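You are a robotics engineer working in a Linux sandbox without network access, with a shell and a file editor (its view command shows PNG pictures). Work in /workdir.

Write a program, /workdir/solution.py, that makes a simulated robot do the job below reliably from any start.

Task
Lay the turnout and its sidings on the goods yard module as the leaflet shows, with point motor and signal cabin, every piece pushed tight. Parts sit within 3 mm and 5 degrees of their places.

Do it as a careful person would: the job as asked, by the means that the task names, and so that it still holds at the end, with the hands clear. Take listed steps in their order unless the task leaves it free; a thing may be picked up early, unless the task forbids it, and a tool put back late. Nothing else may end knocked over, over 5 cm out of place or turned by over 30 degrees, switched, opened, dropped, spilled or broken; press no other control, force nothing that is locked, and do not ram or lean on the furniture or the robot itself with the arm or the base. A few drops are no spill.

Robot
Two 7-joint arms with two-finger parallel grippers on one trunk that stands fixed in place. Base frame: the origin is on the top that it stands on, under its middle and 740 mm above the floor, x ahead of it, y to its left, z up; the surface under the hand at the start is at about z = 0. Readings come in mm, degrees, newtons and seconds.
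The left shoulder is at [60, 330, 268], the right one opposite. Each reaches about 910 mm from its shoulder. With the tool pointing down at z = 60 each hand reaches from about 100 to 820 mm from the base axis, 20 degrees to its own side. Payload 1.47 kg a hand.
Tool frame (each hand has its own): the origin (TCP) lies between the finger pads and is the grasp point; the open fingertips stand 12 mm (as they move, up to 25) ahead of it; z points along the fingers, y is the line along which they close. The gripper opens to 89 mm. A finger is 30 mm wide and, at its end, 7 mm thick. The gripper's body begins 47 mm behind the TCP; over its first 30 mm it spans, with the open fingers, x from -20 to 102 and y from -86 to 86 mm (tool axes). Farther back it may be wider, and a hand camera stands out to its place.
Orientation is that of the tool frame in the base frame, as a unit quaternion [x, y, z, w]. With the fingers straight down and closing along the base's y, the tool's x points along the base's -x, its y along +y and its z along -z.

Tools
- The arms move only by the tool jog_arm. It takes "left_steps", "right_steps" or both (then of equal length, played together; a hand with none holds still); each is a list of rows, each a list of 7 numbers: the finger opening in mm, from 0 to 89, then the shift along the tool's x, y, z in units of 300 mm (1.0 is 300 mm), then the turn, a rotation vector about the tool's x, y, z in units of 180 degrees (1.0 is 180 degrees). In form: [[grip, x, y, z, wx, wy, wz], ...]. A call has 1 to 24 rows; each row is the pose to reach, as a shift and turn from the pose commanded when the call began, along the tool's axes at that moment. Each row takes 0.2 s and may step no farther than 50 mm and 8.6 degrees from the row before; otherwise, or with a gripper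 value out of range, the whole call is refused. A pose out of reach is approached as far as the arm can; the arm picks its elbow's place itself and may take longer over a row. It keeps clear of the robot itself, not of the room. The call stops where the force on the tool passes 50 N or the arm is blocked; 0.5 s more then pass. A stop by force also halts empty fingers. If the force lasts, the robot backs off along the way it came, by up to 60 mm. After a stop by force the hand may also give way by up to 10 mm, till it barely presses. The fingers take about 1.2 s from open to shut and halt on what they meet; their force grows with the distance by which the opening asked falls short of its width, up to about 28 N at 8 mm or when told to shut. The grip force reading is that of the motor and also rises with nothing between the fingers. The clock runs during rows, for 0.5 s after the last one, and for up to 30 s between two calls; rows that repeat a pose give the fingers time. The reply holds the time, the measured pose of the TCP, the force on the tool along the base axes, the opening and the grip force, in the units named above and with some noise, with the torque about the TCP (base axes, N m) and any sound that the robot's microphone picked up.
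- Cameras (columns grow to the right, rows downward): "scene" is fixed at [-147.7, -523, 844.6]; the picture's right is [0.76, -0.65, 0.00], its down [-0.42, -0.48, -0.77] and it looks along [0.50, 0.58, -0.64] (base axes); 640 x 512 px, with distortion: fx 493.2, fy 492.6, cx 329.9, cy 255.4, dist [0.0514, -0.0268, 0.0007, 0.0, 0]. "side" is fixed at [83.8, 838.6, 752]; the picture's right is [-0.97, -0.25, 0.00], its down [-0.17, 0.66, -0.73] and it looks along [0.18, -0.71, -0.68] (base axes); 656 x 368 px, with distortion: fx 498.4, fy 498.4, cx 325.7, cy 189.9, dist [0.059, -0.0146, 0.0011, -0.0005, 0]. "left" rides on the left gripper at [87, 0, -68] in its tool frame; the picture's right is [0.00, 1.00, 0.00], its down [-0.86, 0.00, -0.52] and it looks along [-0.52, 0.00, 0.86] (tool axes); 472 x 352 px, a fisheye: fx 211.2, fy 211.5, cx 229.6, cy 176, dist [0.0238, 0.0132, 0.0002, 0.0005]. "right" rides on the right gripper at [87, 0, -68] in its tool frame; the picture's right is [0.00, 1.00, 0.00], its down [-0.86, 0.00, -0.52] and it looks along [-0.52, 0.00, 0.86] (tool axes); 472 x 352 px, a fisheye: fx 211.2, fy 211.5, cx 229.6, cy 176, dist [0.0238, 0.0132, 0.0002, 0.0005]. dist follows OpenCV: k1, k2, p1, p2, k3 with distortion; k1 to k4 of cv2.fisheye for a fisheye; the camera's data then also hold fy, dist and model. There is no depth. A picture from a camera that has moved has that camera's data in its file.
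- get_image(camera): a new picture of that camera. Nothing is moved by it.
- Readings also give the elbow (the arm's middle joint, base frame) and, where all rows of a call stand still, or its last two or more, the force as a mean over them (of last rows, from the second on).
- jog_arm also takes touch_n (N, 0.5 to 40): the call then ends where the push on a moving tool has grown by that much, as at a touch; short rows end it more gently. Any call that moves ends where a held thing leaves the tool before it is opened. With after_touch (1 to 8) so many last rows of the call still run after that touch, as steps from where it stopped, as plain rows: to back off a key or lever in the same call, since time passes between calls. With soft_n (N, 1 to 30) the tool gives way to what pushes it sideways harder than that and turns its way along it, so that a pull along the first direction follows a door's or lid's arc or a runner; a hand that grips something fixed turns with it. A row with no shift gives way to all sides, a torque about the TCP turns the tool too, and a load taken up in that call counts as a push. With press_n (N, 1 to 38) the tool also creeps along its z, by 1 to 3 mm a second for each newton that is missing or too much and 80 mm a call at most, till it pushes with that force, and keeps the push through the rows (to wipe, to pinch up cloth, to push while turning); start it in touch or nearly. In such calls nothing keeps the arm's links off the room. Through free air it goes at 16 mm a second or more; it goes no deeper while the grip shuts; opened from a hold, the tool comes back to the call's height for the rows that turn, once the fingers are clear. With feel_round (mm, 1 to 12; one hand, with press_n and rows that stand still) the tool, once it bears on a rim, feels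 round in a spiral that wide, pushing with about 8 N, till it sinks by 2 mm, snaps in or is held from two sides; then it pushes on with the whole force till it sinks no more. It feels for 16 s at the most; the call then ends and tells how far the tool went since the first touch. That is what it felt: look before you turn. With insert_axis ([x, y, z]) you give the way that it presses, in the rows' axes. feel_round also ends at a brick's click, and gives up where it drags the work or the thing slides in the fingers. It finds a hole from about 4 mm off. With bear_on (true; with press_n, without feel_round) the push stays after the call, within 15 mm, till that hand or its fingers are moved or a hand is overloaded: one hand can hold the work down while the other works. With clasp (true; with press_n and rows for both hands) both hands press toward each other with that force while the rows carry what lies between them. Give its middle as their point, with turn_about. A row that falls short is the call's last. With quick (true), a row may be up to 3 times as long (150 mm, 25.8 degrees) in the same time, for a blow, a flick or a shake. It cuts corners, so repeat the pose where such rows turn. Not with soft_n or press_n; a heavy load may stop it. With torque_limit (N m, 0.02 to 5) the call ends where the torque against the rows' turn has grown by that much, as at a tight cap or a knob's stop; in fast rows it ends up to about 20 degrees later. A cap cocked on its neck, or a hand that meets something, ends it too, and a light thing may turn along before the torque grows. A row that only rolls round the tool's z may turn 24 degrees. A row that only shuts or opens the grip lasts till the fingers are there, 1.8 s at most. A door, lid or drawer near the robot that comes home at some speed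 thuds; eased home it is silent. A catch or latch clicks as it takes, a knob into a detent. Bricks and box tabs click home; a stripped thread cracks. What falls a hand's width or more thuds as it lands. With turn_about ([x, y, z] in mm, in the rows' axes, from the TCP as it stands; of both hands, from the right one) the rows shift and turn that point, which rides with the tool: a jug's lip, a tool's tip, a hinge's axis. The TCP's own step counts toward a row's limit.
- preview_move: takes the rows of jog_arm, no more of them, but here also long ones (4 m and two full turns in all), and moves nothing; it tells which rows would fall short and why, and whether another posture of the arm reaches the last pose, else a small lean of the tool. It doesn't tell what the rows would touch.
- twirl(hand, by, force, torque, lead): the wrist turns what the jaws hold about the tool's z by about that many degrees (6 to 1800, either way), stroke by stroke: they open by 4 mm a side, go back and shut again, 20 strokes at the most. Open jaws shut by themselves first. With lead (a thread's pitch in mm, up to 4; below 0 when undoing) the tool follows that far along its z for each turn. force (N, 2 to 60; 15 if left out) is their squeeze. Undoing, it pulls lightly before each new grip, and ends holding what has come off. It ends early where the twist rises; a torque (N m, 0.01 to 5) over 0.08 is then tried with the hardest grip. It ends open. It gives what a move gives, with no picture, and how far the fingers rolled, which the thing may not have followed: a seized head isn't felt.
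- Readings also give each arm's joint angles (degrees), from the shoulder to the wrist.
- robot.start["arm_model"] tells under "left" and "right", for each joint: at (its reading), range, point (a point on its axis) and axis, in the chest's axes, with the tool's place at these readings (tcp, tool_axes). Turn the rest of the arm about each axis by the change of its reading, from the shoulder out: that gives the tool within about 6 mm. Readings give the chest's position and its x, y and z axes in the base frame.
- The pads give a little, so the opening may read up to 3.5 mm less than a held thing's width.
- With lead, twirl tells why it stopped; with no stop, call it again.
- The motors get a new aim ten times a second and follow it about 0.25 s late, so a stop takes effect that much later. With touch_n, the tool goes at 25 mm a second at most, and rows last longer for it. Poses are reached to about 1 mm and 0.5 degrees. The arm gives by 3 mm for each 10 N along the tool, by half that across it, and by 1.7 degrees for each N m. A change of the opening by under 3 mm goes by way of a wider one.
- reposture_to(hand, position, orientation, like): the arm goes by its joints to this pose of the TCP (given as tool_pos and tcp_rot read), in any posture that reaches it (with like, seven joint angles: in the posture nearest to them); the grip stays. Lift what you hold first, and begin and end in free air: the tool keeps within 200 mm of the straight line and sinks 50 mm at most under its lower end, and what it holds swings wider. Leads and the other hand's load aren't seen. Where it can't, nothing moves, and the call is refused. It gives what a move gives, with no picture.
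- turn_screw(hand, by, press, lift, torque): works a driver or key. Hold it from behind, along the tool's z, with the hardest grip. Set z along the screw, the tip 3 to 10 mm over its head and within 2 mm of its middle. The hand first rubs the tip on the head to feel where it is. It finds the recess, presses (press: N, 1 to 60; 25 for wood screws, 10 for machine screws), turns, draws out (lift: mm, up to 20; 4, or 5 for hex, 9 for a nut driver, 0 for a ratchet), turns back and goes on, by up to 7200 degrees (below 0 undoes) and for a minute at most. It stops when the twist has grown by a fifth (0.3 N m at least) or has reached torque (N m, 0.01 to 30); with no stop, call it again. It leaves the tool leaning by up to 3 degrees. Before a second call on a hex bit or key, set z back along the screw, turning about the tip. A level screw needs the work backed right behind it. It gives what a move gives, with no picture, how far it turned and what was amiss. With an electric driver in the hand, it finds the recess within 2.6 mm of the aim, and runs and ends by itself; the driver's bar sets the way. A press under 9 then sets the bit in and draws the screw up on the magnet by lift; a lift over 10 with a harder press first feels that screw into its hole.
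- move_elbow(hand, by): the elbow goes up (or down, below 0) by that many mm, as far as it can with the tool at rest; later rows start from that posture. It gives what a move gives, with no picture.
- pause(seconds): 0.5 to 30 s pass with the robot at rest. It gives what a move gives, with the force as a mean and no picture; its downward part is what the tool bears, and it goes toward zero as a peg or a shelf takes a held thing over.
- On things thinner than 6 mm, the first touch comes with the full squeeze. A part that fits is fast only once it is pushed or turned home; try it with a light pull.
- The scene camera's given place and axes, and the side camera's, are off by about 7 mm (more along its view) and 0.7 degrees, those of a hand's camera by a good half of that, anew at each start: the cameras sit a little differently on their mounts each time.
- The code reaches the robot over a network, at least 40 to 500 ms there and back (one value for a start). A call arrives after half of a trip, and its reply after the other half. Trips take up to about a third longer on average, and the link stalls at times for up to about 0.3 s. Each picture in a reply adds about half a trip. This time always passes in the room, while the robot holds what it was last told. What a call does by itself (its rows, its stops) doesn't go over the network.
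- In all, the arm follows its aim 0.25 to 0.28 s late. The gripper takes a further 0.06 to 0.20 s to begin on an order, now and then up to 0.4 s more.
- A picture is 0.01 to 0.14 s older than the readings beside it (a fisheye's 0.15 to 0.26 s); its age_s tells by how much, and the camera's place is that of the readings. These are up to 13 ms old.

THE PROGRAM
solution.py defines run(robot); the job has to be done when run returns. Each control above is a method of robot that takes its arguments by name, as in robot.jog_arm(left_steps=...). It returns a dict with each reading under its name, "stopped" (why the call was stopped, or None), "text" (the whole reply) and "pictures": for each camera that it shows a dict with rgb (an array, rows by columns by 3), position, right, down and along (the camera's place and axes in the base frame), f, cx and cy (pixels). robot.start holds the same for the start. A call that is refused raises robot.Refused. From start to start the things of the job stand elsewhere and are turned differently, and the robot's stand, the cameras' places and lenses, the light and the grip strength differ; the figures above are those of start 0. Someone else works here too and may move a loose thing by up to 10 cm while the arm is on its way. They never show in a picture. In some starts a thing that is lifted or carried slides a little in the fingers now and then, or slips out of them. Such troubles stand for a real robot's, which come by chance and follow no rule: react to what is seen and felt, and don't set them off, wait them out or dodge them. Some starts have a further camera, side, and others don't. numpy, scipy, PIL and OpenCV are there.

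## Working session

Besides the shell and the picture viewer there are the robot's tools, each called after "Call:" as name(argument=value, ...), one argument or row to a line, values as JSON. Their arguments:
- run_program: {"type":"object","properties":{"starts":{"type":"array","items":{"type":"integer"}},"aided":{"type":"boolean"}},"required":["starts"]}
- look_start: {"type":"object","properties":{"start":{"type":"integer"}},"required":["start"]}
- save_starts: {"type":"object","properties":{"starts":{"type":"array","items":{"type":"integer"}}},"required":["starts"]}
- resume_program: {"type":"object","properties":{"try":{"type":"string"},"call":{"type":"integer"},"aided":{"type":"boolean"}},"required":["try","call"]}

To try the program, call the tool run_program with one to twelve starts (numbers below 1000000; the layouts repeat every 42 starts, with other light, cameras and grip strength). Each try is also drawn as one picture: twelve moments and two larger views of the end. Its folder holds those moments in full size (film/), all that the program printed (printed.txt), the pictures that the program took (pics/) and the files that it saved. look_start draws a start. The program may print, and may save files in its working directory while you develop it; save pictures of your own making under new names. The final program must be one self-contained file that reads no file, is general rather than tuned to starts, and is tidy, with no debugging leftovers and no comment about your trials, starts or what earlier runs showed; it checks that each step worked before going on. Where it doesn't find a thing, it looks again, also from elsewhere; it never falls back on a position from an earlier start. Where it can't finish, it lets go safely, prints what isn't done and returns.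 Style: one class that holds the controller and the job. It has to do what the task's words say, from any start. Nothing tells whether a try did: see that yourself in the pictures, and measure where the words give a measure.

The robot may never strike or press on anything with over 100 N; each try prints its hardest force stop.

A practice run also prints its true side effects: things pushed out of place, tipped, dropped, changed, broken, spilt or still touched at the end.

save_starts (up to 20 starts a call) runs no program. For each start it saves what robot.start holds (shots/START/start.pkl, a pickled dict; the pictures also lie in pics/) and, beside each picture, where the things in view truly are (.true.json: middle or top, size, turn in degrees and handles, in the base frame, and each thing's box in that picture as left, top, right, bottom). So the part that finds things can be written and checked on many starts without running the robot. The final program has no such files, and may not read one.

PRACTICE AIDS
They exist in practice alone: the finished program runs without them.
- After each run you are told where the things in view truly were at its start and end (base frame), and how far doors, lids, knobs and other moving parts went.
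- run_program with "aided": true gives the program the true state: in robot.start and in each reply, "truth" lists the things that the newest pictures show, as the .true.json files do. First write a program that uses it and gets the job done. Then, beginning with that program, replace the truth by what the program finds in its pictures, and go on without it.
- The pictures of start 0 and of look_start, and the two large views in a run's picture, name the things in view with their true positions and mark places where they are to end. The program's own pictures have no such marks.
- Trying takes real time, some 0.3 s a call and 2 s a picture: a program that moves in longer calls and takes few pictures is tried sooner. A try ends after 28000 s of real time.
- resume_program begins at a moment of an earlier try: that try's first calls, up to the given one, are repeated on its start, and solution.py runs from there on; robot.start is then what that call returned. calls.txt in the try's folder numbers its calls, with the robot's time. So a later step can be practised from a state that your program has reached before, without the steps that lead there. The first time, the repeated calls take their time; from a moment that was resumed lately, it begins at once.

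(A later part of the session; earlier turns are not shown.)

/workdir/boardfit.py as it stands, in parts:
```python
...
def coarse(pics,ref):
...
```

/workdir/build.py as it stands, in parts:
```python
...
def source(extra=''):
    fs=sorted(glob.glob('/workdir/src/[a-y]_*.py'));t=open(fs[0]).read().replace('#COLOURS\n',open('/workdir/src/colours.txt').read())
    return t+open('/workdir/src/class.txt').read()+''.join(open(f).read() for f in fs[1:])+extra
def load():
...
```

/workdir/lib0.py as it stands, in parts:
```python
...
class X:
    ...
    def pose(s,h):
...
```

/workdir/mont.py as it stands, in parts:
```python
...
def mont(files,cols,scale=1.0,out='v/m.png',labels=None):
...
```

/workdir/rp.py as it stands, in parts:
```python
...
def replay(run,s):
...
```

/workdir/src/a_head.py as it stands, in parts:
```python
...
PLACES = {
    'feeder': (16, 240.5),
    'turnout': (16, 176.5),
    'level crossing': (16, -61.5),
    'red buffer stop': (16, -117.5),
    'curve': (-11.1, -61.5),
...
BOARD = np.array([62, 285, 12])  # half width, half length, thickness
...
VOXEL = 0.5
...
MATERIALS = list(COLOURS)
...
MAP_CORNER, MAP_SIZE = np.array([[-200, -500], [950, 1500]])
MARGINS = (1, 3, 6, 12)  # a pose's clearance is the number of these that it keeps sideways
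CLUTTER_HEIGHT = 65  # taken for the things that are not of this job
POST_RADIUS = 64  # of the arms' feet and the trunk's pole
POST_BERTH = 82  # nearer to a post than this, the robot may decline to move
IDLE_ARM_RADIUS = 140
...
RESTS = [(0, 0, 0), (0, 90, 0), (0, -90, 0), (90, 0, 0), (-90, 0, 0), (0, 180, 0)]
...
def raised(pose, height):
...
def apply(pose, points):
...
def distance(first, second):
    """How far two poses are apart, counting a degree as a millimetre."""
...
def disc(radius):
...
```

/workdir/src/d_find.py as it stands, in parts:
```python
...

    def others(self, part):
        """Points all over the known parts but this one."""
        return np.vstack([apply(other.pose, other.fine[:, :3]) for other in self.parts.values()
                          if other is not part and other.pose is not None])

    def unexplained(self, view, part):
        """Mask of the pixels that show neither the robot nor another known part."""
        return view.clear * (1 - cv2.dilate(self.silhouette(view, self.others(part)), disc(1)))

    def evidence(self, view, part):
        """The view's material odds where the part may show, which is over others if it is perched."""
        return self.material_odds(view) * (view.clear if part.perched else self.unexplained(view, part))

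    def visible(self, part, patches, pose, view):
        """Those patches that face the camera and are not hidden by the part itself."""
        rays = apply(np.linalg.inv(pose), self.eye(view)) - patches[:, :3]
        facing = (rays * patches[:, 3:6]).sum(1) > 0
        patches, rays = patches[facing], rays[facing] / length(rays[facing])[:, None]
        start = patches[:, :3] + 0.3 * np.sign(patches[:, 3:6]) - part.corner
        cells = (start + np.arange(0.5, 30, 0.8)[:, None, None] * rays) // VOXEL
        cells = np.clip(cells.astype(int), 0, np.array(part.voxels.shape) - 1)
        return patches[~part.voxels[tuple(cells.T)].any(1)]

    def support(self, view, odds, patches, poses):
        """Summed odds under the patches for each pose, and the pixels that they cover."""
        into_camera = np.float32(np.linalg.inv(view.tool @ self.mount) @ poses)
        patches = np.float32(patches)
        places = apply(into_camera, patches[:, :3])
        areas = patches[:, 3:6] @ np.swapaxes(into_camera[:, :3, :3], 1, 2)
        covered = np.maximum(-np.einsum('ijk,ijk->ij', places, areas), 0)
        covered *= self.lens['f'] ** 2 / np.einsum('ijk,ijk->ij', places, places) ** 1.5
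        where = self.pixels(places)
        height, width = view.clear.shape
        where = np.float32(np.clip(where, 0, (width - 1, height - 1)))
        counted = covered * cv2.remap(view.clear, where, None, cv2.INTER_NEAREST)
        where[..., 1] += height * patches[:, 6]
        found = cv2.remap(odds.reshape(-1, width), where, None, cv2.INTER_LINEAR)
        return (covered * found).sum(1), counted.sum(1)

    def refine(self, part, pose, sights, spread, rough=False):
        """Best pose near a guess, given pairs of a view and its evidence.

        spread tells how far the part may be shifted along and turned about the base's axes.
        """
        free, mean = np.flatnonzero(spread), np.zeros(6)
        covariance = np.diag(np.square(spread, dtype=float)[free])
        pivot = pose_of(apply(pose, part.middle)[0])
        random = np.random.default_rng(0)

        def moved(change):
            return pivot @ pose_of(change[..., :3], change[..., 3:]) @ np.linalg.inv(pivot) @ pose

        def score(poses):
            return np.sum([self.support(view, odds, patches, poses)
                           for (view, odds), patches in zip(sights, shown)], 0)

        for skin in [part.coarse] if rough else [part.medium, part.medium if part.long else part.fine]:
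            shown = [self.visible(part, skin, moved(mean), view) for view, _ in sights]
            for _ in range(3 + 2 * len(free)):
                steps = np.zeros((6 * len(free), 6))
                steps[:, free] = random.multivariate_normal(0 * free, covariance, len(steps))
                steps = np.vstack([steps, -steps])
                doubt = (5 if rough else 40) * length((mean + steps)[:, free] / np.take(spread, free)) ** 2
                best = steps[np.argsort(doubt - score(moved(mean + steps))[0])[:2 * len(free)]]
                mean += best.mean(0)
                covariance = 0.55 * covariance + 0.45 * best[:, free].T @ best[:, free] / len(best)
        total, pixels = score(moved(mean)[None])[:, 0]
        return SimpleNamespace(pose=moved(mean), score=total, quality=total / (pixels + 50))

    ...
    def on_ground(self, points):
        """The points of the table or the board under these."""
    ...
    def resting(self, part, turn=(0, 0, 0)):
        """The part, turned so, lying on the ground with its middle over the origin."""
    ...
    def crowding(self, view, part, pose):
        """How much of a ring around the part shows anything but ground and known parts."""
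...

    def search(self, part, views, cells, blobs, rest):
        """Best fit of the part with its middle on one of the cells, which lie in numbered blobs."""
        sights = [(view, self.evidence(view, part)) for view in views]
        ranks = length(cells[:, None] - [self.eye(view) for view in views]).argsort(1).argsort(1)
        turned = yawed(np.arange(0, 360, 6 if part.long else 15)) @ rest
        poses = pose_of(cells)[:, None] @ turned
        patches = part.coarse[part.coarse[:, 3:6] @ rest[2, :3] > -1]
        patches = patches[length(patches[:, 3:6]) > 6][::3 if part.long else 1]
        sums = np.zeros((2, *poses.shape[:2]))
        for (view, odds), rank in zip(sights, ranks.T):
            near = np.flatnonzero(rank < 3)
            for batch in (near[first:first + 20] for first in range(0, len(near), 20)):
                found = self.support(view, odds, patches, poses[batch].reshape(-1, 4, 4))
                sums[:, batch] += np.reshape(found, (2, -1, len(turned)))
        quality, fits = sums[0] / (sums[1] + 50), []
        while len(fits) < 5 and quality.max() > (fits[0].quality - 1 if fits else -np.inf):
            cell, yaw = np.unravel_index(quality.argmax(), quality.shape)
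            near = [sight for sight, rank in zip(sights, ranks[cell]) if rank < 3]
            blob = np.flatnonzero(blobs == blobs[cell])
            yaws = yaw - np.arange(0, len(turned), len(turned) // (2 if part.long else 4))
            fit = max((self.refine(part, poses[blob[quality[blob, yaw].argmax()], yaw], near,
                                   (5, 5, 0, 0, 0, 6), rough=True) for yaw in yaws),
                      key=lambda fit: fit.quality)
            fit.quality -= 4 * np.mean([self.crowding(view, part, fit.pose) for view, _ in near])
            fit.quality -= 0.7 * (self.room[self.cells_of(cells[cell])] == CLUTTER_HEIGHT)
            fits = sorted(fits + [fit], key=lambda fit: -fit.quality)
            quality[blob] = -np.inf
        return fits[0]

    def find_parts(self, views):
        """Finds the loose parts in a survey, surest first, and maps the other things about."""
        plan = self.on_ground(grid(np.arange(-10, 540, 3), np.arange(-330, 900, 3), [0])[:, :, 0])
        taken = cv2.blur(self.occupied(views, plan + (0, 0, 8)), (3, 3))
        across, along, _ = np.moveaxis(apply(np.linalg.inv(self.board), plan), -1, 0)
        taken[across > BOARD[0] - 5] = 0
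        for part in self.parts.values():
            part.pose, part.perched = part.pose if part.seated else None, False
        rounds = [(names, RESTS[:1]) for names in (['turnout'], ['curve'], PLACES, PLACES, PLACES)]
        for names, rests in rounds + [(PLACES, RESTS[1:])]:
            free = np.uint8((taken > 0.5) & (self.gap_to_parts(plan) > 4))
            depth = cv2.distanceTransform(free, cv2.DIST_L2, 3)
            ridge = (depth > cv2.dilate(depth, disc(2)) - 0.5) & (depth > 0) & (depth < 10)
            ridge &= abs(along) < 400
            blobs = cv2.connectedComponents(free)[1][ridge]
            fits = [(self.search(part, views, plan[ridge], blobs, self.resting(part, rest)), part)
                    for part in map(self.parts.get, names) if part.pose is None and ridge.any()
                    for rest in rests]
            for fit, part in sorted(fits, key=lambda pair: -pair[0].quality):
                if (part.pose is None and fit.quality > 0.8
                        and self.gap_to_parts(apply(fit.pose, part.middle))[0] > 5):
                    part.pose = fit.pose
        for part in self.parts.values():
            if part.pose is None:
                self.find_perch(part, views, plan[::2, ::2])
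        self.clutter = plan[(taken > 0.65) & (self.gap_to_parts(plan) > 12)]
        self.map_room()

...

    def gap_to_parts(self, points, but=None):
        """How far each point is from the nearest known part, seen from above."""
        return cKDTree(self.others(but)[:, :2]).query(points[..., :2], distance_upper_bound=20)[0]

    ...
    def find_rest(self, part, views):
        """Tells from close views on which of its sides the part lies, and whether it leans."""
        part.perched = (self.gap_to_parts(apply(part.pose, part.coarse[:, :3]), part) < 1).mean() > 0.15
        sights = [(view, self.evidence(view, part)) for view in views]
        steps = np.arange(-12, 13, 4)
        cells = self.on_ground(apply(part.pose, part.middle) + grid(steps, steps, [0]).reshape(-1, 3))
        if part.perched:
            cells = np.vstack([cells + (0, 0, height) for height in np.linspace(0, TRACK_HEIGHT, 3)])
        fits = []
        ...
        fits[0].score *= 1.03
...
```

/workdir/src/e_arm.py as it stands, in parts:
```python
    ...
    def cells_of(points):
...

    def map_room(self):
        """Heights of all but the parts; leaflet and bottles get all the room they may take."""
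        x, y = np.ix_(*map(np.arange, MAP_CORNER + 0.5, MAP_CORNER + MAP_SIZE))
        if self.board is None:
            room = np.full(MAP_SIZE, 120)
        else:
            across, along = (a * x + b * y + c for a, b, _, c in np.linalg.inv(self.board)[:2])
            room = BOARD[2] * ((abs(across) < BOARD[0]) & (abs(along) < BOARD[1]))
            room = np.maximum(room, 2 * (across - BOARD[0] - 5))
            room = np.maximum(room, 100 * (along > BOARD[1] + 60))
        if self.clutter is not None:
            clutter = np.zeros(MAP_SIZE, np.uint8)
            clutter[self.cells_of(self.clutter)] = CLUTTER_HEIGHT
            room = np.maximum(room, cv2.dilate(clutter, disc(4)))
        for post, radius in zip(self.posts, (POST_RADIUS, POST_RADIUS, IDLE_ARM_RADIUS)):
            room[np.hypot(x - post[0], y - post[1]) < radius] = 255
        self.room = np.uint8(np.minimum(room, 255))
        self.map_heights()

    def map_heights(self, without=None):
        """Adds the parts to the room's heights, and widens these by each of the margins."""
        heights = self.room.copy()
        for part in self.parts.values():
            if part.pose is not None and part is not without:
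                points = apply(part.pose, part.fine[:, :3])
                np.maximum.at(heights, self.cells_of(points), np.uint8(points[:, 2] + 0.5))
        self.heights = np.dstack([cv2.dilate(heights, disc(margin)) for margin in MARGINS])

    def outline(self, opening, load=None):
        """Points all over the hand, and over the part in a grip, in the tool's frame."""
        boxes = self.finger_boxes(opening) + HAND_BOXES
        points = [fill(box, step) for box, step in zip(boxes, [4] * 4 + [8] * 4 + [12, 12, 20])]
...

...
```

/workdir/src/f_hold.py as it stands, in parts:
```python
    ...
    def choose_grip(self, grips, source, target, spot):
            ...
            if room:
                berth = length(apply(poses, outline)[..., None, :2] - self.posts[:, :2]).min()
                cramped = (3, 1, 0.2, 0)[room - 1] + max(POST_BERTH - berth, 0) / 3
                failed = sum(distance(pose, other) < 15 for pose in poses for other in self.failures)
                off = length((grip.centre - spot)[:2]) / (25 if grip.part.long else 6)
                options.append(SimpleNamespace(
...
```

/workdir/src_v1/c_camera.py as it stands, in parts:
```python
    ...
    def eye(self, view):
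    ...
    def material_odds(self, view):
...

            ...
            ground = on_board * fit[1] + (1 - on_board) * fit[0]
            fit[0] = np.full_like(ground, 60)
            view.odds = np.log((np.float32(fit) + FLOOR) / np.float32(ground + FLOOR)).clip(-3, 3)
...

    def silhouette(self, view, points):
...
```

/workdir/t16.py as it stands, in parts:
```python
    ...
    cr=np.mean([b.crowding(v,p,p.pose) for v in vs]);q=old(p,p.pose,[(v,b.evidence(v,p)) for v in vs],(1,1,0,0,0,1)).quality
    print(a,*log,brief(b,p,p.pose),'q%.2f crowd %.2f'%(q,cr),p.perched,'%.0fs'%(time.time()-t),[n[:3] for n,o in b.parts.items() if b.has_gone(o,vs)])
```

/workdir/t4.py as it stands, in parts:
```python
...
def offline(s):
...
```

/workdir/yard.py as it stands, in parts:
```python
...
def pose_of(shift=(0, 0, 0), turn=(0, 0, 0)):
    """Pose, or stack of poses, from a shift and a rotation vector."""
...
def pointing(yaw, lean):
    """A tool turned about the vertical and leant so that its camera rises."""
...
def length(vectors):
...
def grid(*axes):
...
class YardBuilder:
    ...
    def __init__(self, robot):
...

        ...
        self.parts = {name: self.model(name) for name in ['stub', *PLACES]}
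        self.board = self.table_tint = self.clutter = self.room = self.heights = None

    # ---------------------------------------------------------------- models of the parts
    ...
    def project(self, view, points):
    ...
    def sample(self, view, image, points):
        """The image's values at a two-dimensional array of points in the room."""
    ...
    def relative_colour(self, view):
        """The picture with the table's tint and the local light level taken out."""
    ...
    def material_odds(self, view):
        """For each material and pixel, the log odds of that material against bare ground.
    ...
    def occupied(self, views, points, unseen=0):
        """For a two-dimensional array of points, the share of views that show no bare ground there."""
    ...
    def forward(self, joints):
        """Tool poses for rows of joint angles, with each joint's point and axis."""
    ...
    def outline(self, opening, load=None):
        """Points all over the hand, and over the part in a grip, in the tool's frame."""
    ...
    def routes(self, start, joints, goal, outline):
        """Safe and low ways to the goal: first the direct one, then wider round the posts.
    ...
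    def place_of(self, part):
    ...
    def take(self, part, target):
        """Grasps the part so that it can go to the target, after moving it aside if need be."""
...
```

View /workdir/v/m.png

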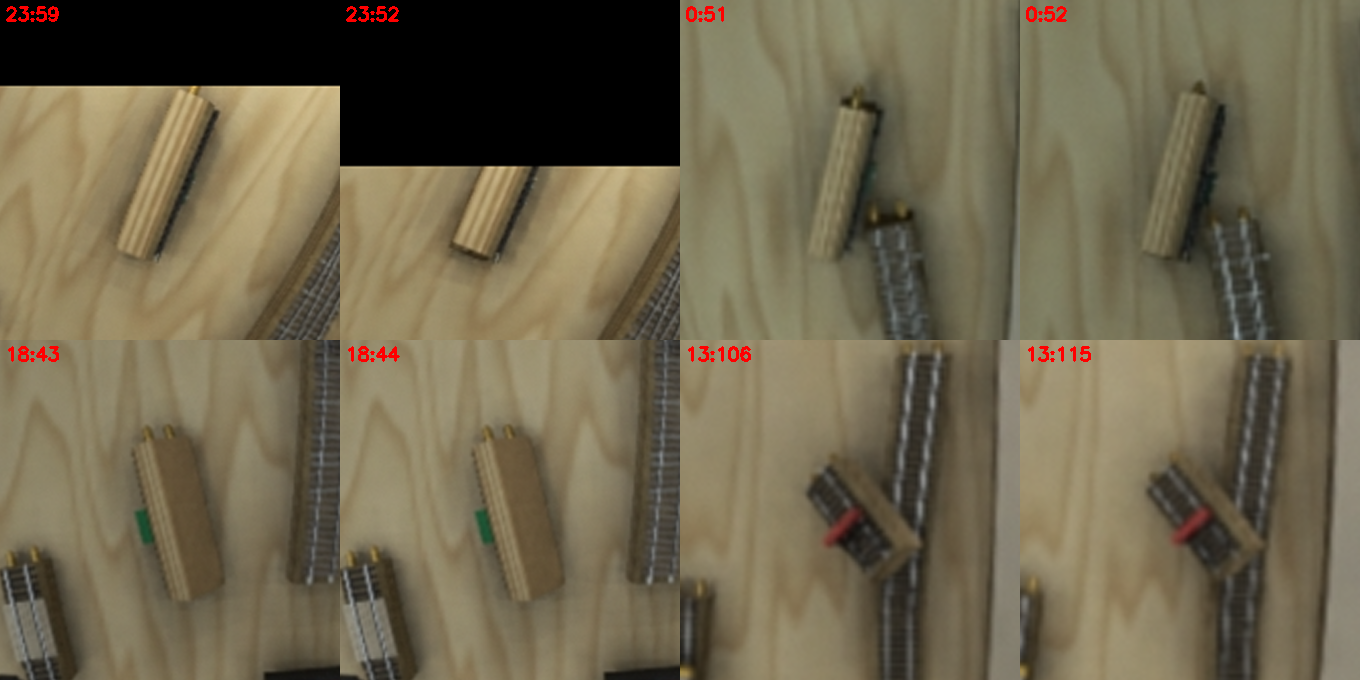

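```bash
cd /workdir; export OMP_NUM_THREADS=1; cat src/colours.txt; cat > t18.py <<'E'
from rp import *
from mont import mont
np.set_printoptions(suppress=True,precision=2,linewidth=200)
ims=[];im2=[];im3=[]
for run,s,x,y,ids in (('030',23,254,325,range(-16,-2)),('030',0,309,382,range(-16,-2)),('030',18,267,241,range(-9,0))):
    b,S,V=replay(run,s);P=np.array([x,y,20.]);sc=[]
    for i in [i%len(S) for i in ids]:
        v=types.SimpleNamespace(tool=S[i]['tool']);c=b.project(v,P)
        if S[i]['tool'][2,3]>170: sc.append((length(c-(230,130)),i))
    for _,i in sorted(sc)[:2]:
        v=V(i);G=grid(np.arange(60,-60,-.55),np.arange(60,-60,-.55),[0])[:,:,0]+P
        rc=b.relative_colour(v);o=b.material_odds(v)
        ims.append(b.sample(v,S[i]['rgb'][...,::-1].copy(),G))
        im2.append(cv2.applyColorMap(np.uint8(np.clip(b.sample(v,rc[...,0].copy(),G)*320+128,0,255)),cv2.COLORMAP_TURBO))
        im3.append(cv2.applyColorMap(np.uint8(np.clip(b.sample(v,o[0],G)*42+128,0,255)),cv2.COLORMAP_TURBO))
        c=b.sample(v,rc,G)[100:118,100:118].reshape(-1,3);print(s,i,np.median(c,0),c.std(0),'table',np.median(b.sample(v,rc,G)[:40].reshape(-1,3),0),b.sample(v,rc,G)[:40].reshape(-1,3).std(0))
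mont(ims+im2+im3,6,1)
E
python t18.py
```

```text
# Shades of each material: share, mean and spread of log brightness, red against blue and green
# against both, all relative to the bare table.
COLOURS = {
    'table': [(0.6, (-0.20, 0.02, -0.003), (0.16, 0.04, 0.012)),
              (0.4, (-0.02, -0.01, -0.002), (0.06, 0.02, 0.012))],
    'board': [(0.3, (-0.14, -0.18, -0.044), (0.11, 0.02, 0.012)),
              (0.7, (0.02, -0.18, -0.043), (0.05, 0.02, 0.012))],
    'block': [(0.9, (-0.73, 0.13, 0.017), (0.23, 0.10, 0.023)),
              (0.1, (-0.12, 0.185, 0.000), (0.10, 0.025, 0.012))],
    'track': [(0.6, (-0.86, -0.10, -0.030), (0.27, 0.09, 0.025)),
              (0.4, (-0.49, -0.26, -0.062), (0.23, 0.05, 0.012))],
    'brass': [(1, (-0.34, 0.24, 0.061), (0.24, 0.13, 0.038))],
    'green': [(1, (-0.58, -0.41, 0.252), (0.36, 0.17, 0.154))],
    'deck': [(1, (-0.11, -0.17, -0.039), (0.15, 0.05, 0.012))],
    'red': [(1, (-1.04, 0.43, -0.374), (0.35, 0.16, 0.102))],
    'yellow': [(1, (-0.19, 0.43, 0.146), (0.28, 0.21, 0.076))],
    'concrete': [(1, (-0.11, -0.30, -0.064), (0.18, 0.08, 0.017))],
    'black': [(1, (-1.09, -0.10, -0.061), (0.41, 0.16, 0.052))],
    'copper': [(1, (-0.66, 0.54, -0.107), (0.30, 0.21, 0.027))],
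    'steel': [(1, (-0.04, -0.30, -0.071), (0.35, 0.06, 0.012))],
    'rod': [(1, (-0.20, -0.21, -0.053), (0.24, 0.09, 0.019))],
    'roof': [(0.8, (-0.63, -0.48, -0.096), (0.08, 0.05, 0.012)),
             (0.2, (-1.00, -0.33, -0.045), (0.13, 0.07, 0.025))],
    'cream': [(0.8, (-0.33, -0.09, -0.020), (0.18, 0.05, 0.015)),
              (0.2, (0.10, -0.22, -0.035), (0.12, 0.04, 0.012))],
    'brick': [(0.7, (-1.36, 0.41, -0.165), (0.27, 0.18, 0.081)),
              (0.3, (-0.78, 0.33, -0.240), (0.18, 0.12, 0.050))],
    'window': [(0.8, (-0.90, -0.07, -0.022), (0.26, 0.15, 0.030)),
               (0.2, (-0.68, -0.30, -0.045), (0.18, 0.07, 0.015))],
}
23 56 [-0.22  0.1   0.01] [0.28 0.03 0.01] table [-0.04  0.01  0.  ] [0.09 0.04 0.01]
23 48 [-0.26  0.1   0.01] [0.27 0.03 0.01] table [-0.01  0.01  0.  ] [0.07 0.04 0.01]
0 51 [-0.1   0.1   0.01] [0.28 0.05 0.01] table [-0.05  0.01 -0.01] [0.08 0.03 0.01]
0 52 [-0.2   0.09  0.  ] [0.27 0.05 0.01] table [-0.01  0.01 -0.  ] [0.08 0.03 0.01]
18 39 [-0.3   0.2   0.01] [0.15 0.06 0.01] table [-0.12 -0.01 -0.01] [0.19 0.08 0.02]
18 40 [-0.23  0.18  0.01] [0.14 0.06 0.01] table [-0.13 -0.   -0.01] [0.19 0.08 0.02]
```

View /workdir/v/m.png

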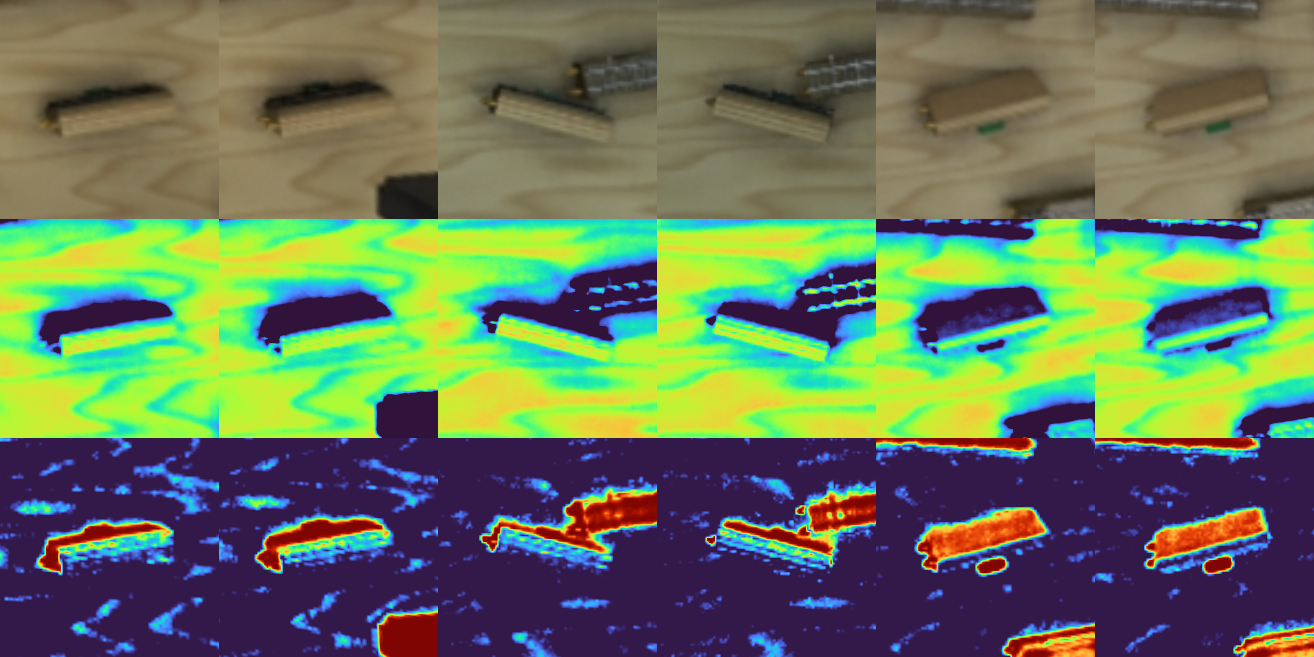

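```bash
cd /workdir; tail -12 runs/030_start18/log.txt | sed -E 's/ +/ /g; s/F \[[^]]*\]//' | cut -c1-170; echo; grep -E "^GRASP|^DROP|^DRAG|^REST|TROUBLE|out of reach|\?\?|^FOUND|heard|dragged" runs/030_start13/log.txt | sed -E 's/ +/ /g; s/F \[[^]]*\]//; s/\[ *-?[0-9]+( +-?[0-9]+){6}\]//' | cut -c1-130 | awk '/DROP red/{p=1} p' | head -24
```

```text
 fit fee [43, 44] q1.43 s7157 d [ 1.9 -0.2 4.7] [ 1. 49.1 -0.6]
 fit fee [43, 44] q1.75 s5945 d [-7.3 3.3 -0.5] [-0.1 -5.8 27.2]
REST [-0.98, -0.15, -0.1] [274.9 238.5 5.4] False
 fit fee [43, 44] q2.31 s7891 d [ 0. -0.1 0.1] [0.1 0. 0. ]
 fit fee [43, 44] q1.62 s5785 d [-0.6 -5.2 1.7] [-0.1 0. 0. ]
GRASP fee(276.1 242.0 -110.4) yaw 103 lean -6 w17.0 o31.0 cost23.4 [ -5.7 -34. 8.4] to [223.2 404.7]
 jog 305 [272.4, 180.3, 85.3] [ 0.5 -0.7 0. ] [ 42 -15 4 158 -16 53 147]  o 30.9 
TROUBLE found no way to the feeder
 jog 311 [272.3, 180.2, 85.2] [ 0.4 -0.8 -0.1] [ 42 -15 4 158 -16 53 147]  o 35.5 
 jog 312 [271.3, 181.5, 130.9] [-0.6 0.5 0.9] [ 42 -22 4 155 -14 62 144]  o 35.5 
 jog 314 [271.4, 181.5, 130.7] [-0.5 0.5 0.7] [ 42 -22 4 155 -14 62 144]  o 88.8 
cpu 194.16682099 428

DROP red buffer stop [328.7 190.4 37.4]
TROUBLE dropped the red buffer stop
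FOUND board [439.8 367.6] 0.0 red(434.7 428.0 -8.5) cur(343.1 185.0 3.1) con(245.9 135.8 -9.1) poi(141.3 553.0 27.6) sig(184.1 201
REST [-0.07, -0.17, 0.98] [453.9 430.7 14.5] True
DRAG red(453.4 426.5 177.3)
 dragged to red(417.4 426.5 177.3)
REST [-1.0, 0.02, -0.02] [447. 412.1 22. ] False
TROUBLE the red buffer stop is not where it was
FOUND board [439.8 367.6] 0.0 red(447.8 588.4 2.3) cur(344.0 185.8 3.3) con(245.4 135.6 -10.2) poi(142.0 553.0 27.0) sig(184.2 200
REST [0.01, -0.02, 1.0] [456.2 584.4 19.7] True
GRASP red(456.1 587.9 0.1) yaw 90 lean 1 w22.0 o27.0 cost5.5 [ -0. -22. 9.] to [455.8 224.1]
 jog 901 [455.7, 583.2, 72.7] [-0.4 -0.2 0.2]   o 21.9 ['heard: pop']
TROUBLE the red buffer stop slipped out of the fingers
FOUND board [439.8 367.6] 0.0 red(461.3 500.5 4.3) cur(342.9 185.0 3.2) con(245.5 135.9 -9.8) poi(142.1 552.5 27.8) sig(184.2 201.
REST [-0.0, 0.0, 1.0] [472.8 499.3 19.7] True
DRAG red(472.6 502.7 3.6)
TROUBLE found no grip on the red buffer stop
FOUND board [439.8 367.6] 0.0 red(457.2 501.2 4.4) cur(343.2 185.6 3.4) con(246.0 135.3 -9.0) poi(141.9 552.5 28.1) sig(184.4 201.
REST [0.01, 0.0, 1.0] [472.9 499.1 20.3] True
DRAG red(472.6 502.4 3.8)
TROUBLE found no grip on the red buffer stop
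FOUND board [439.8 367.6] 0.0 red(463.2 500.1 5.3) cur(343.3 185.4 3.4) con(245.5 135.8 -10.3) poi(142.0 552.9 27.0) sig(183.8 201
REST [0.0, 0.0, 1.0] [472.7 499.5 19.5] True
DRAG red(472.5 502.8 3.8)
```

```bash
cd /workdir; export OMP_NUM_THREADS=1; cat > /tmp/d5.py <<'E'
import sys; sys.path.insert(0,'/workdir')
from t4 import *
np.set_printoptions(suppress=True,precision=1,linewidth=200)
b=offline(18);j=np.array([42,-22,4,155,-14,62,144.]);T=b.forward(j[None])[0][0]
g=pose_of((290,590,300)) @ pointing(-90, 10) @ pose_of(-b.mount[:3, 3]);o=b.outline(88.8)
print([ (r.floor) for r in b.routes(T,j,g,o)])
E
python /tmp/d5.py; grep -n "FOUND" runs/030_start18/log.txt | cut -c1-60; tail -25 runs/030_start18/calls.txt | head -30; cat runs/030_start18/printed.txt | head -8
```

```text
[np.int64(25), np.int64(25), np.int64(40), np.int64(100)]
16:FOUND board [440.  167.5] 0.0 fee(192.2 316.9 -7.3) tur(3
41:FOUND board [440.  167.5] 0.0 fee(192.0 316.9 -6.6) tur(3
77:FOUND board [440.  167.5] 0.0 fee(192.4 316.0 -7.6) tur(3
115:FOUND board [440.  167.5] 0.0 fee(273.1 241.0 -165.9) tu
145 233.6 s pause
146 233.7 s get_image
147 235.3 s reposture_to
148 236.5 s pause
149 236.6 s get_image
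150 238.8 s reposture_to
151 240.0 s pause
152 240.1 s get_image
153 241.7 s reposture_to
154 242.8 s pause
155 243.0 s get_image
156 244.7 s reposture_to
157 245.8 s pause
158 245.9 s get_image
159 268.9 s reposture_to
160 270.0 s pause
161 270.1 s get_image
162 271.5 s reposture_to
163 272.6 s pause
164 272.9 s get_image
165 304.9 s jog_arm
166 309.8 s pause
167 310.9 s jog_arm
168 312.0 s jog_arm
169 313.6 s jog_arm
Looking again: the fingers did not get down to the feeder.
Looking again: the fingers did not get down to the feeder.
Looking again: dropped the feeder.
Looking again: found no way to the feeder.
Traceback (most recent call last):
```

```bash
cd /workdir; cp -r src src_v2; cat > ed.py <<'E'
def sub(p,*pairs):
    t=open(p).read()
    for a,b in pairs:
        assert t.count(a)==1,(p,a,t.count(a)); t=t.replace(a,b)
    open(p,'w').write(t)
def between(p,a,b,new):
    t=open(p).read();i=t.index(a);j=t.index(b,i) if b else len(t);open(p,'w').write(t[:i]+new+t[j:])
E
python - <<'E'
from ed import *
sub('src/colours.txt',("""    'block': [(0.9, (-0.73, 0.13, 0.017), (0.23, 0.10, 0.023)),
              (0.1, (-0.12, 0.185, 0.000), (0.10, 0.025, 0.012))],
""","""    'block': [(1, (-0.73, 0.13, 0.017), (0.23, 0.10, 0.023))],
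    'upturned block': [(0.4, (-0.02, 0.095, 0.005), (0.08, 0.025, 0.012)),
                       (0.3, (-0.20, 0.185, 0.005), (0.12, 0.03, 0.012)),
                       (0.3, (-0.50, 0.13, 0.012), (0.23, 0.06, 0.02))],
"""))
sub('src/c_camera.py',("fit[0] = np.full_like(ground, 60)","fit[0] = 60 + fit[MATERIALS.index('upturned block')] / 8"))
sub('src/a_head.py',("POST_BERTH = 82","POST_BERTH = 74"))
sub('src/f_hold.py',("""                berth = length(apply(poses, outline)[..., None, :2] - self.posts[:, :2]).min()
                cramped = (3, 1, 0.2, 0)[room - 1] + max(POST_BERTH - berth, 0) / 3
""","""                berth = length(apply(poses, outline)[..., None, :2] - self.posts[:, :2]).min()
                room = np.clip(np.searchsorted(MARGINS, berth - POST_BERTH), 1, room)
                cramped = (3, 1, 0.2, 0)[room - 1] + 2 * max(POST_BERTH - berth, 0)
"""))
between('src/e_arm.py',"    def map_room(self):","    def outline(",'''    def map_room(self):
        """Heights of all but the parts; leaflet and bottles get all the room they may take."""
        x, y = np.ix_(*map(np.arange, MAP_CORNER + 0.5, MAP_CORNER + MAP_SIZE))
        if self.board is None:
            room = self.ground = np.full(MAP_SIZE, 120, np.uint8)
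        else:
            across, along = (a * x + b * y + c for a, b, _, c in np.linalg.inv(self.board)[:2])
            self.ground = np.uint8(BOARD[2] * ((abs(across) < BOARD[0]) & (abs(along) < BOARD[1])))
            room = np.maximum(self.ground, 2 * (across - BOARD[0] - 5))
            room = np.maximum(room, 100 * (along > BOARD[1] + 60))
        if self.clutter is not None:
            clutter = np.zeros(MAP_SIZE, np.uint8)
            clutter[self.cells_of(self.clutter)] = CLUTTER_HEIGHT
            room = np.maximum(room, cv2.dilate(clutter, disc(4)))
        for post, radius in zip(self.posts, (POST_RADIUS, POST_RADIUS, IDLE_ARM_RADIUS)):
            room = np.maximum(room, 255 * (np.hypot(x - post[0], y - post[1]) < radius))
        self.room = np.uint8(np.minimum(room, 255))
        self.map_heights()

    def with_parts(self, heights, without):
        """A height map with the known parts, but for one, added to it."""
        heights, points = heights.copy(), self.others(without)
        np.maximum.at(heights, self.cells_of(points), np.uint8(np.maximum(points[:, 2] + 0.5, 0)))
        return heights

    def map_heights(self, without=None):
        """Adds the parts to the room's heights, and widens these by each of the margins."""
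        heights = self.with_parts(self.room, without)
        self.heights = np.dstack([cv2.dilate(heights, disc(margin)) for margin in MARGINS])

''')
sub('src/class.txt',("        self.board = self.table_tint = self.clutter = self.room = self.heights = None\n","        self.board = self.table_tint = self.clutter = None\n        self.ground = self.room = self.heights = None\n"))
between('src/d_find.py',"    def others(self, part):","    def support(",'''    def others(self, part):
        """Points all over the known parts but this one."""
        return np.vstack([apply(other.pose, other.fine[:, :3]) for other in self.parts.values()
                          if other is not part and other.pose is not None] + [np.zeros((0, 3))])

    def unexplained(self, view, part):
        """Mask of the pixels that show neither the robot nor another known part."""
        return view.clear * (1 - cv2.dilate(self.silhouette(view, self.others(part)), disc(1)))

    def evidence(self, view, part):
        """The view's material odds where the part may show.

        A perched part also shows over other parts; there the odds are taken against these.
        """
        odds = self.material_odds(view)
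        if not part.perched:
            return odds * self.unexplained(view, part)
        rival = np.zeros_like(view.clear)
        for other in self.parts.values():
            if other is not part and other.pose is not None:
                shape = cv2.dilate(self.silhouette(view, apply(other.pose, other.fine[:, :3])), disc(1))
                rival = np.maximum(rival, shape * odds[np.unique(other.coarse[:, 6]).astype(int)].max(0))
        return (odds - rival) * view.clear

    @staticmethod
    def lit(patches, pose):
        """The patches in their colours for this pose: a block's sides are pale if they face up."""
        upturned = (patches[:, 3:6] @ pose[2, :3] > 0.4 * length(patches[:, 3:6])) & (patches[:, 5] <= 0)
        upturned &= patches[:, 6] == MATERIALS.index('block')
        return np.c_[patches[:, :6], np.where(upturned, MATERIALS.index('upturned block'), patches[:, 6])]

    def visible(self, part, patches, pose, view):
        """Those patches that face the camera and are not hidden by the part itself."""
        rays = apply(np.linalg.inv(pose), self.eye(view)) - patches[:, :3]
        facing = (rays * patches[:, 3:6]).sum(1) > 0
        patches, rays = patches[facing], rays[facing] / length(rays[facing])[:, None]
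        start = patches[:, :3] + 0.3 * np.sign(patches[:, 3:6]) - part.corner
        cells = (start + np.arange(0.5, 30, 0.8)[:, None, None] * rays) // VOXEL
        cells = np.clip(cells.astype(int), 0, np.array(part.voxels.shape) - 1)
        return self.lit(patches[~part.voxels[tuple(cells.T)].any(1)], pose)

    def settle(self, part, poses, terrain):
        """The poses raised or lowered till the part just touches a height map, if one is given."""
        if terrain is None:
            return poses
        points = apply(poses, part.coarse[::3 if part.long else 1, :3])
        return raised(poses, (terrain[self.cells_of(points)] - points[..., 2]).max(-1))

''')
sub('src/d_find.py',
("def refine(self, part, pose, sights, spread, rough=False):","def refine(self, part, pose, sights, spread, terrain=None, rough=False):"),
("""            return pivot @ pose_of(change[..., :3], change[..., 3:]) @ np.linalg.inv(pivot) @ pose
""","""            change = pivot @ pose_of(change[..., :3], change[..., 3:]) @ np.linalg.inv(pivot)
            return self.settle(part, change @ pose, terrain)
"""),
('''    def search(self, part, views, cells, blobs, rest):
        """Best fit of the part with its middle on one of the cells, which lie in numbered blobs."""
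''','''    def search(self, part, views, cells, blobs, rest, terrain=None):
        """Best fit of the part with its middle on one of the cells, which lie in numbered blobs.

        Given a terrain, the part is settled on it and may lean.
        """
'''),
("        poses = pose_of(cells)[:, None] @ turned\n","        poses = np.array([self.settle(part, cell @ turned, terrain) for cell in pose_of(cells)])\n        lean = 0 if terrain is None else 15\n"),
("patches = part.coarse[part.coarse[:, 3:6] @ rest[2, :3] > -1]","patches = self.lit(part.coarse[part.coarse[:, 3:6] @ rest[2, :3] > -1], rest)"),
("(5, 5, 0, 0, 0, 6), rough=True)","(5, 5, 0, lean, lean, 6), terrain, rough=True)"),
)
between('src/d_find.py',"        rounds = [(names, RESTS[:1])","    def gap_to_parts(",'''        for names in (['turnout'], ['curve'], PLACES, PLACES, PLACES):
            free = np.uint8((taken > 0.5) & (self.gap_to_parts(plan) > 4))
            depth = cv2.distanceTransform(free, cv2.DIST_L2, 3)
            ridge = (depth > cv2.dilate(depth, disc(2)) - 0.5) & (depth > 0) & (depth < 10)
            ridge &= abs(along) < 400
            blobs = cv2.connectedComponents(free)[1][ridge]
            fits = [(self.search(part, views, plan[ridge], blobs, self.resting(part)), part)
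                    for part in map(self.parts.get, names) if part.pose is None and ridge.any()]
            for fit, part in sorted(fits, key=lambda pair: -pair[0].quality):
                if fit.quality > 0.8 and self.gap_to_parts(apply(fit.pose, part.middle))[0] > 5:
                    part.pose = fit.pose
        for part in self.parts.values():
            if part.pose is None:
                self.find_fallen(part, views, plan, taken * (abs(along) < 400))
        self.clutter = plan[(taken > 0.65) & (self.gap_to_parts(plan) > 12)]
        self.map_room()

    def find_fallen(self, part, views, plan, taken):
        """Looks for a part that has fallen over, or onto the others, about the unexplained spots."""
        free = np.uint8((taken > 0.4) & (self.gap_to_parts(plan) > 4))
        cells = plan[::2, ::2][cv2.dilate(free, disc(3))[::2, ::2] > 0]
        part.perched, terrain = True, self.with_parts(self.ground, part)
        fits = [self.search(part, views, cells, cells[:, :2] // 40 @ (1000, 1),
                            self.resting(part, rest), terrain) for rest in RESTS if len(cells)]
        fit = max(fits, key=lambda fit: fit.quality, default=None)
        if fit and fit.quality > 0.6:
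            part.pose = fit.pose

''')
between('src/d_find.py',"        steps = np.arange(-12, 13, 4)",None,'''        steps, terrain = np.arange(-12, 13, 4), self.with_parts(self.ground, part)
        cells = self.on_ground(apply(part.pose, part.middle) + grid(steps, steps, [0]).reshape(-1, 3))
        flat, leaning = [], []
        for rest in RESTS[::5] if part.long else RESTS:
            query = part, views, cells, np.zeros(len(cells)), self.resting(part, rest)
            flat.append(self.refine(part, self.search(*query).pose, sights, (3, 3, 0, 0, 0, 3)))
            rough = self.search(*query, terrain)
            leaning.append(self.refine(part, rough.pose, sights, (3, 3, 0, 10, 10, 3), terrain))
        flat[0].score *= 1.03
        flat, leaning = (max(fits, key=lambda fit: fit.score) for fits in (flat, leaning))
        part.pose = (leaning if part.perched or leaning.score > 1.1 * flat.score else flat).pose
''')
E
cat > t19.py <<'E'
# replays the k-th survey of a run (and the close views after it): run:s:k:part
from rp import *
np.set_printoptions(suppress=True,precision=2,linewidth=200)
for a in sys.argv[1:]:
    run,s,k,name=a.split(':');b,S,V=replay(run,int(s));name=[n for n in PLACES if n.startswith(name)][0]
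    ys=[i for i in range(len(S)-6) if all(S[i+m]['opening']>87 and abs(b.eye(types.SimpleNamespace(tool=S[i+m]['tool']))[1]-(720-130*m))<12 for m in range(7))]
    i=ys[int(k)];vs=[V(i+m) for m in range(7)]
    for n in PLACES:
        p=b.parts[n];q=S[i]['poses'][n]
        if q is not None and distance(q,b.place_of(p))<0.01: p.pose,p.seated=q,True
    b.map_room();t=time.time();best={};orig=b.search
    def spy(part,*x,**y):
        f=orig(part,*x,**y)
        if part.name==name: best.setdefault(len(x),[]).append(f)
        return f
    b.search=spy;b.find_parts(vs);p=b.parts[name]
    def say(P): return 'None' if P is None else '%s up%s'%(apply(P,p.middle)[0].round(),P[2,:3])
    print(a,len(ys),'%.0fs'%(time.time()-t),say(p.pose),'clutter',len(b.clutter),'missing',[n for n in PLACES if b.parts[n].pose is None])
    print('   flat',['%.1f@%.0f,%.0f'%(f.quality,*apply(f.pose,p.middle)[0,:2]) for f in best.get(4,[])[-1:]],'odd',['%.1f@%.0f,%.0f'%(f.quality,*apply(f.pose,p.middle)[0,:2]) for f in best.get(5,[])],flush=True)
    if p.pose is not None and i+8<len(S):
        cs=[V(i+7),V(i+8)];c=b.project(cs[0],apply(p.pose,p.middle))[0]
        if b.sample(cs[0],cs[0].clear,apply(p.pose,p.middle)[None])[0,0]>0:
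            t=time.time();b.find_rest(p,cs);f=b.refine(p,p.pose,[(v,b.evidence(v,p)) for v in cs],(3,3,0,0,0,3));print('   rest %.0fs'%(time.time()-t),say(p.pose),p.perched,'q%.2f'%f.quality,'crowd %.2f'%np.mean([b.crowding(v,p,p.pose) for v in cs]))
E
export OMP_NUM_THREADS=1; (timeout 570 python t19.py 030:23:2:fee 030:18:3:fee  > /tmp/a.txt 2>&1 &  timeout 570 python t19.py 030:0:1:fee 030:13:4:red > /tmp/b.txt 2>&1; wait); cat /tmp/a.txt /tmp/b.txt | cut -c1-300
```

```text
030:23:2:fee 3 108s [253. 321.  12.] up[-1.   -0.02 -0.06] clutter 21979 missing []
   flat ['0.5@363,-210'] odd ['-0.6@373,517', '1.9@253,321', '1.6@255,324', '0.7@-12,523', '0.8@249,-208', '1.6@255,324']
   rest 15s [252. 321.  11.] up[-1.  0.  0.] False q1.09 crowd 0.00
030:18:3:fee 4 106s [272. 239.  13.] up[-0.05  0.09 -0.99] clutter 22568 missing []
   flat ['0.6@249,-226'] odd ['-0.6@196,532', '1.8@272,246', '2.3@270,238', '1.9@269,251', '1.7@274,236', '2.4@272,239']
   rest 14s [270. 238.  12.] up[ 0.8 -0.  -0.6] False q2.50 crowd 0.00
030:0:1:fee 3 23s [ 254. -226.    8.] up[0. 0. 1.] clutter 21547 missing []
   flat ['1.0@254,-226'] odd []
030:13:4:red 10 15s [363. -14.   8.] up[0. 0. 1.] clutter 13872 missing []
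   flat ['1.2@363,-14'] odd []
```

```bash
cd /workdir; cat > t20.py <<'E'
from rp import *
from mont import mont
ims=[]
for a in sys.argv[1:]:
    run,s,k=a.split(':');b,S,V=replay(run,int(s))
    ys=[i for i in range(len(S)-6) if all(S[i+m]['opening']>87 and abs(b.eye(types.SimpleNamespace(tool=S[i+m]['tool']))[1]-(720-130*m))<12 for m in range(7))]
    i=ys[int(k)];vs=[V(i+m) for m in range(7)]
    plan = b.on_ground(grid(np.arange(-10, 540, 3), np.arange(-330, 900, 3), [0])[:, :, 0])
    taken = cv2.blur(b.occupied(vs, plan + (0, 0, 8)), (3, 3))
    im=cv2.applyColorMap(np.uint8(taken*255),cv2.COLORMAP_TURBO)[::-1,::-1].copy();cv2.putText(im,a,(5,15),0,.5,(255,255,255),1);ims.append(im)
mont(ims,3,1)
E
export OMP_NUM_THREADS=1; python t20.py 030:23:2 030:18:3 030:0:1 030:13:4 028:14:0 028:22:0 024:2:0 024:9:0 024:11:0
```

```text
(no output)
```

View /workdir/v/m.png

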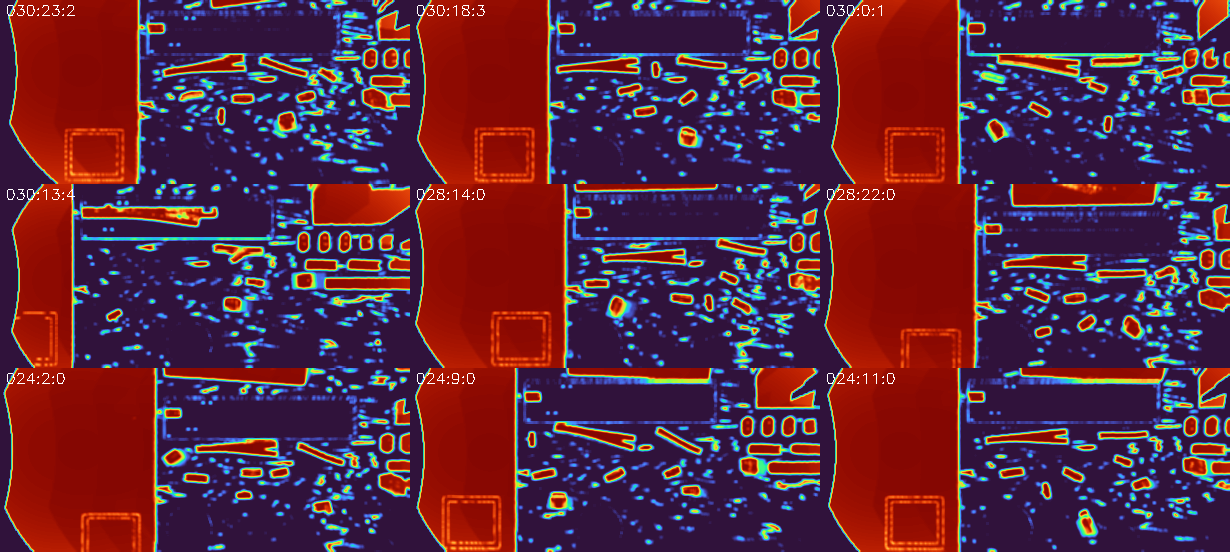

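```bash
cd /workdir; python - <<'E'
from ed import *
sub('src/c_camera.py',("fit[0] = 60 + fit[MATERIALS.index('upturned block')] / 8","fit[0] = np.full_like(ground, 60)"))
E
export OMP_NUM_THREADS=1; python t20.py 030:23:2 030:18:3 030:0:1 030:13:4 028:14:0 028:22:0
cat > t21.py <<'E'
# qualities of the flat fits in first surveys
from rp import *
for a in sys.argv[1:]:
    run,s=a.split(':');b,S,V=replay(run,int(s));vs=[V(i) for i in range(7)];b.map_room();q={};orig=b.search
    def spy(part,*x,**y):
        f=orig(part,*x,**y);q[part.name[:3]]=round(float(f.quality),1);return f
    b.search=spy;b.find_parts(vs);print(a,q,flush=True)
E
(python t21.py 028:0 028:14 028:22 028:23 030:13 > /tmp/a.txt 2>&1 & python t21.py 024:2 024:9 024:11 024:25 030:18 > /tmp/b.txt 2>&1; wait); cat /tmp/a.txt /tmp/b.txt
```

```text
028:0 {'tur': 1.9, 'cur': 1.9, 'fee': 2.3, 'lev': 2.5, 'red': 2.7, 'con': 2.6, 'poi': 2.4, 'sig': 2.7}
028:14 {'tur': 2.1, 'cur': 1.8, 'fee': 2.2, 'lev': 2.5, 'red': 2.5, 'con': 2.8, 'poi': 2.4, 'sig': 2.6}
028:22 {'tur': 2.1, 'cur': 2.2, 'fee': 2.5, 'lev': 2.4, 'red': 2.4, 'con': 2.8, 'poi': 2.3, 'sig': 2.6}
028:23 {'tur': 2.0, 'cur': 1.6, 'fee': 2.5, 'lev': 2.4, 'red': 2.9, 'con': 2.3, 'poi': 2.4, 'sig': 2.6}
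030:13 {'tur': 2.0, 'cur': 1.9, 'fee': 2.1, 'lev': 2.4, 'red': 2.7, 'con': 2.3, 'poi': 2.4, 'sig': 2.6}
024:2 {'tur': 2.1, 'cur': 1.9, 'fee': 2.4, 'lev': 2.4, 'red': 2.5, 'con': 2.5, 'poi': 2.3, 'sig': 2.6}
024:9 {'tur': 1.9, 'cur': 1.8, 'fee': 2.3, 'lev': 2.3, 'red': 2.4, 'con': 2.3, 'poi': 2.4, 'sig': 2.5}
024:11 {'tur': 1.9, 'cur': 1.6, 'fee': 2.3, 'lev': 2.5, 'red': 2.7, 'con': 2.5, 'poi': 2.5, 'sig': 2.3}
024:25 {'tur': 2.1, 'cur': 1.9, 'fee': 2.0, 'lev': 2.5, 'red': 2.7, 'con': 2.7, 'poi': 2.5, 'sig': 2.5}
030:18 {'tur': 2.0, 'cur': 1.6, 'fee': 2.5, 'lev': 2.4, 'red': 2.5, 'con': 2.8, 'poi': 2.3, 'sig': 2.6}
```

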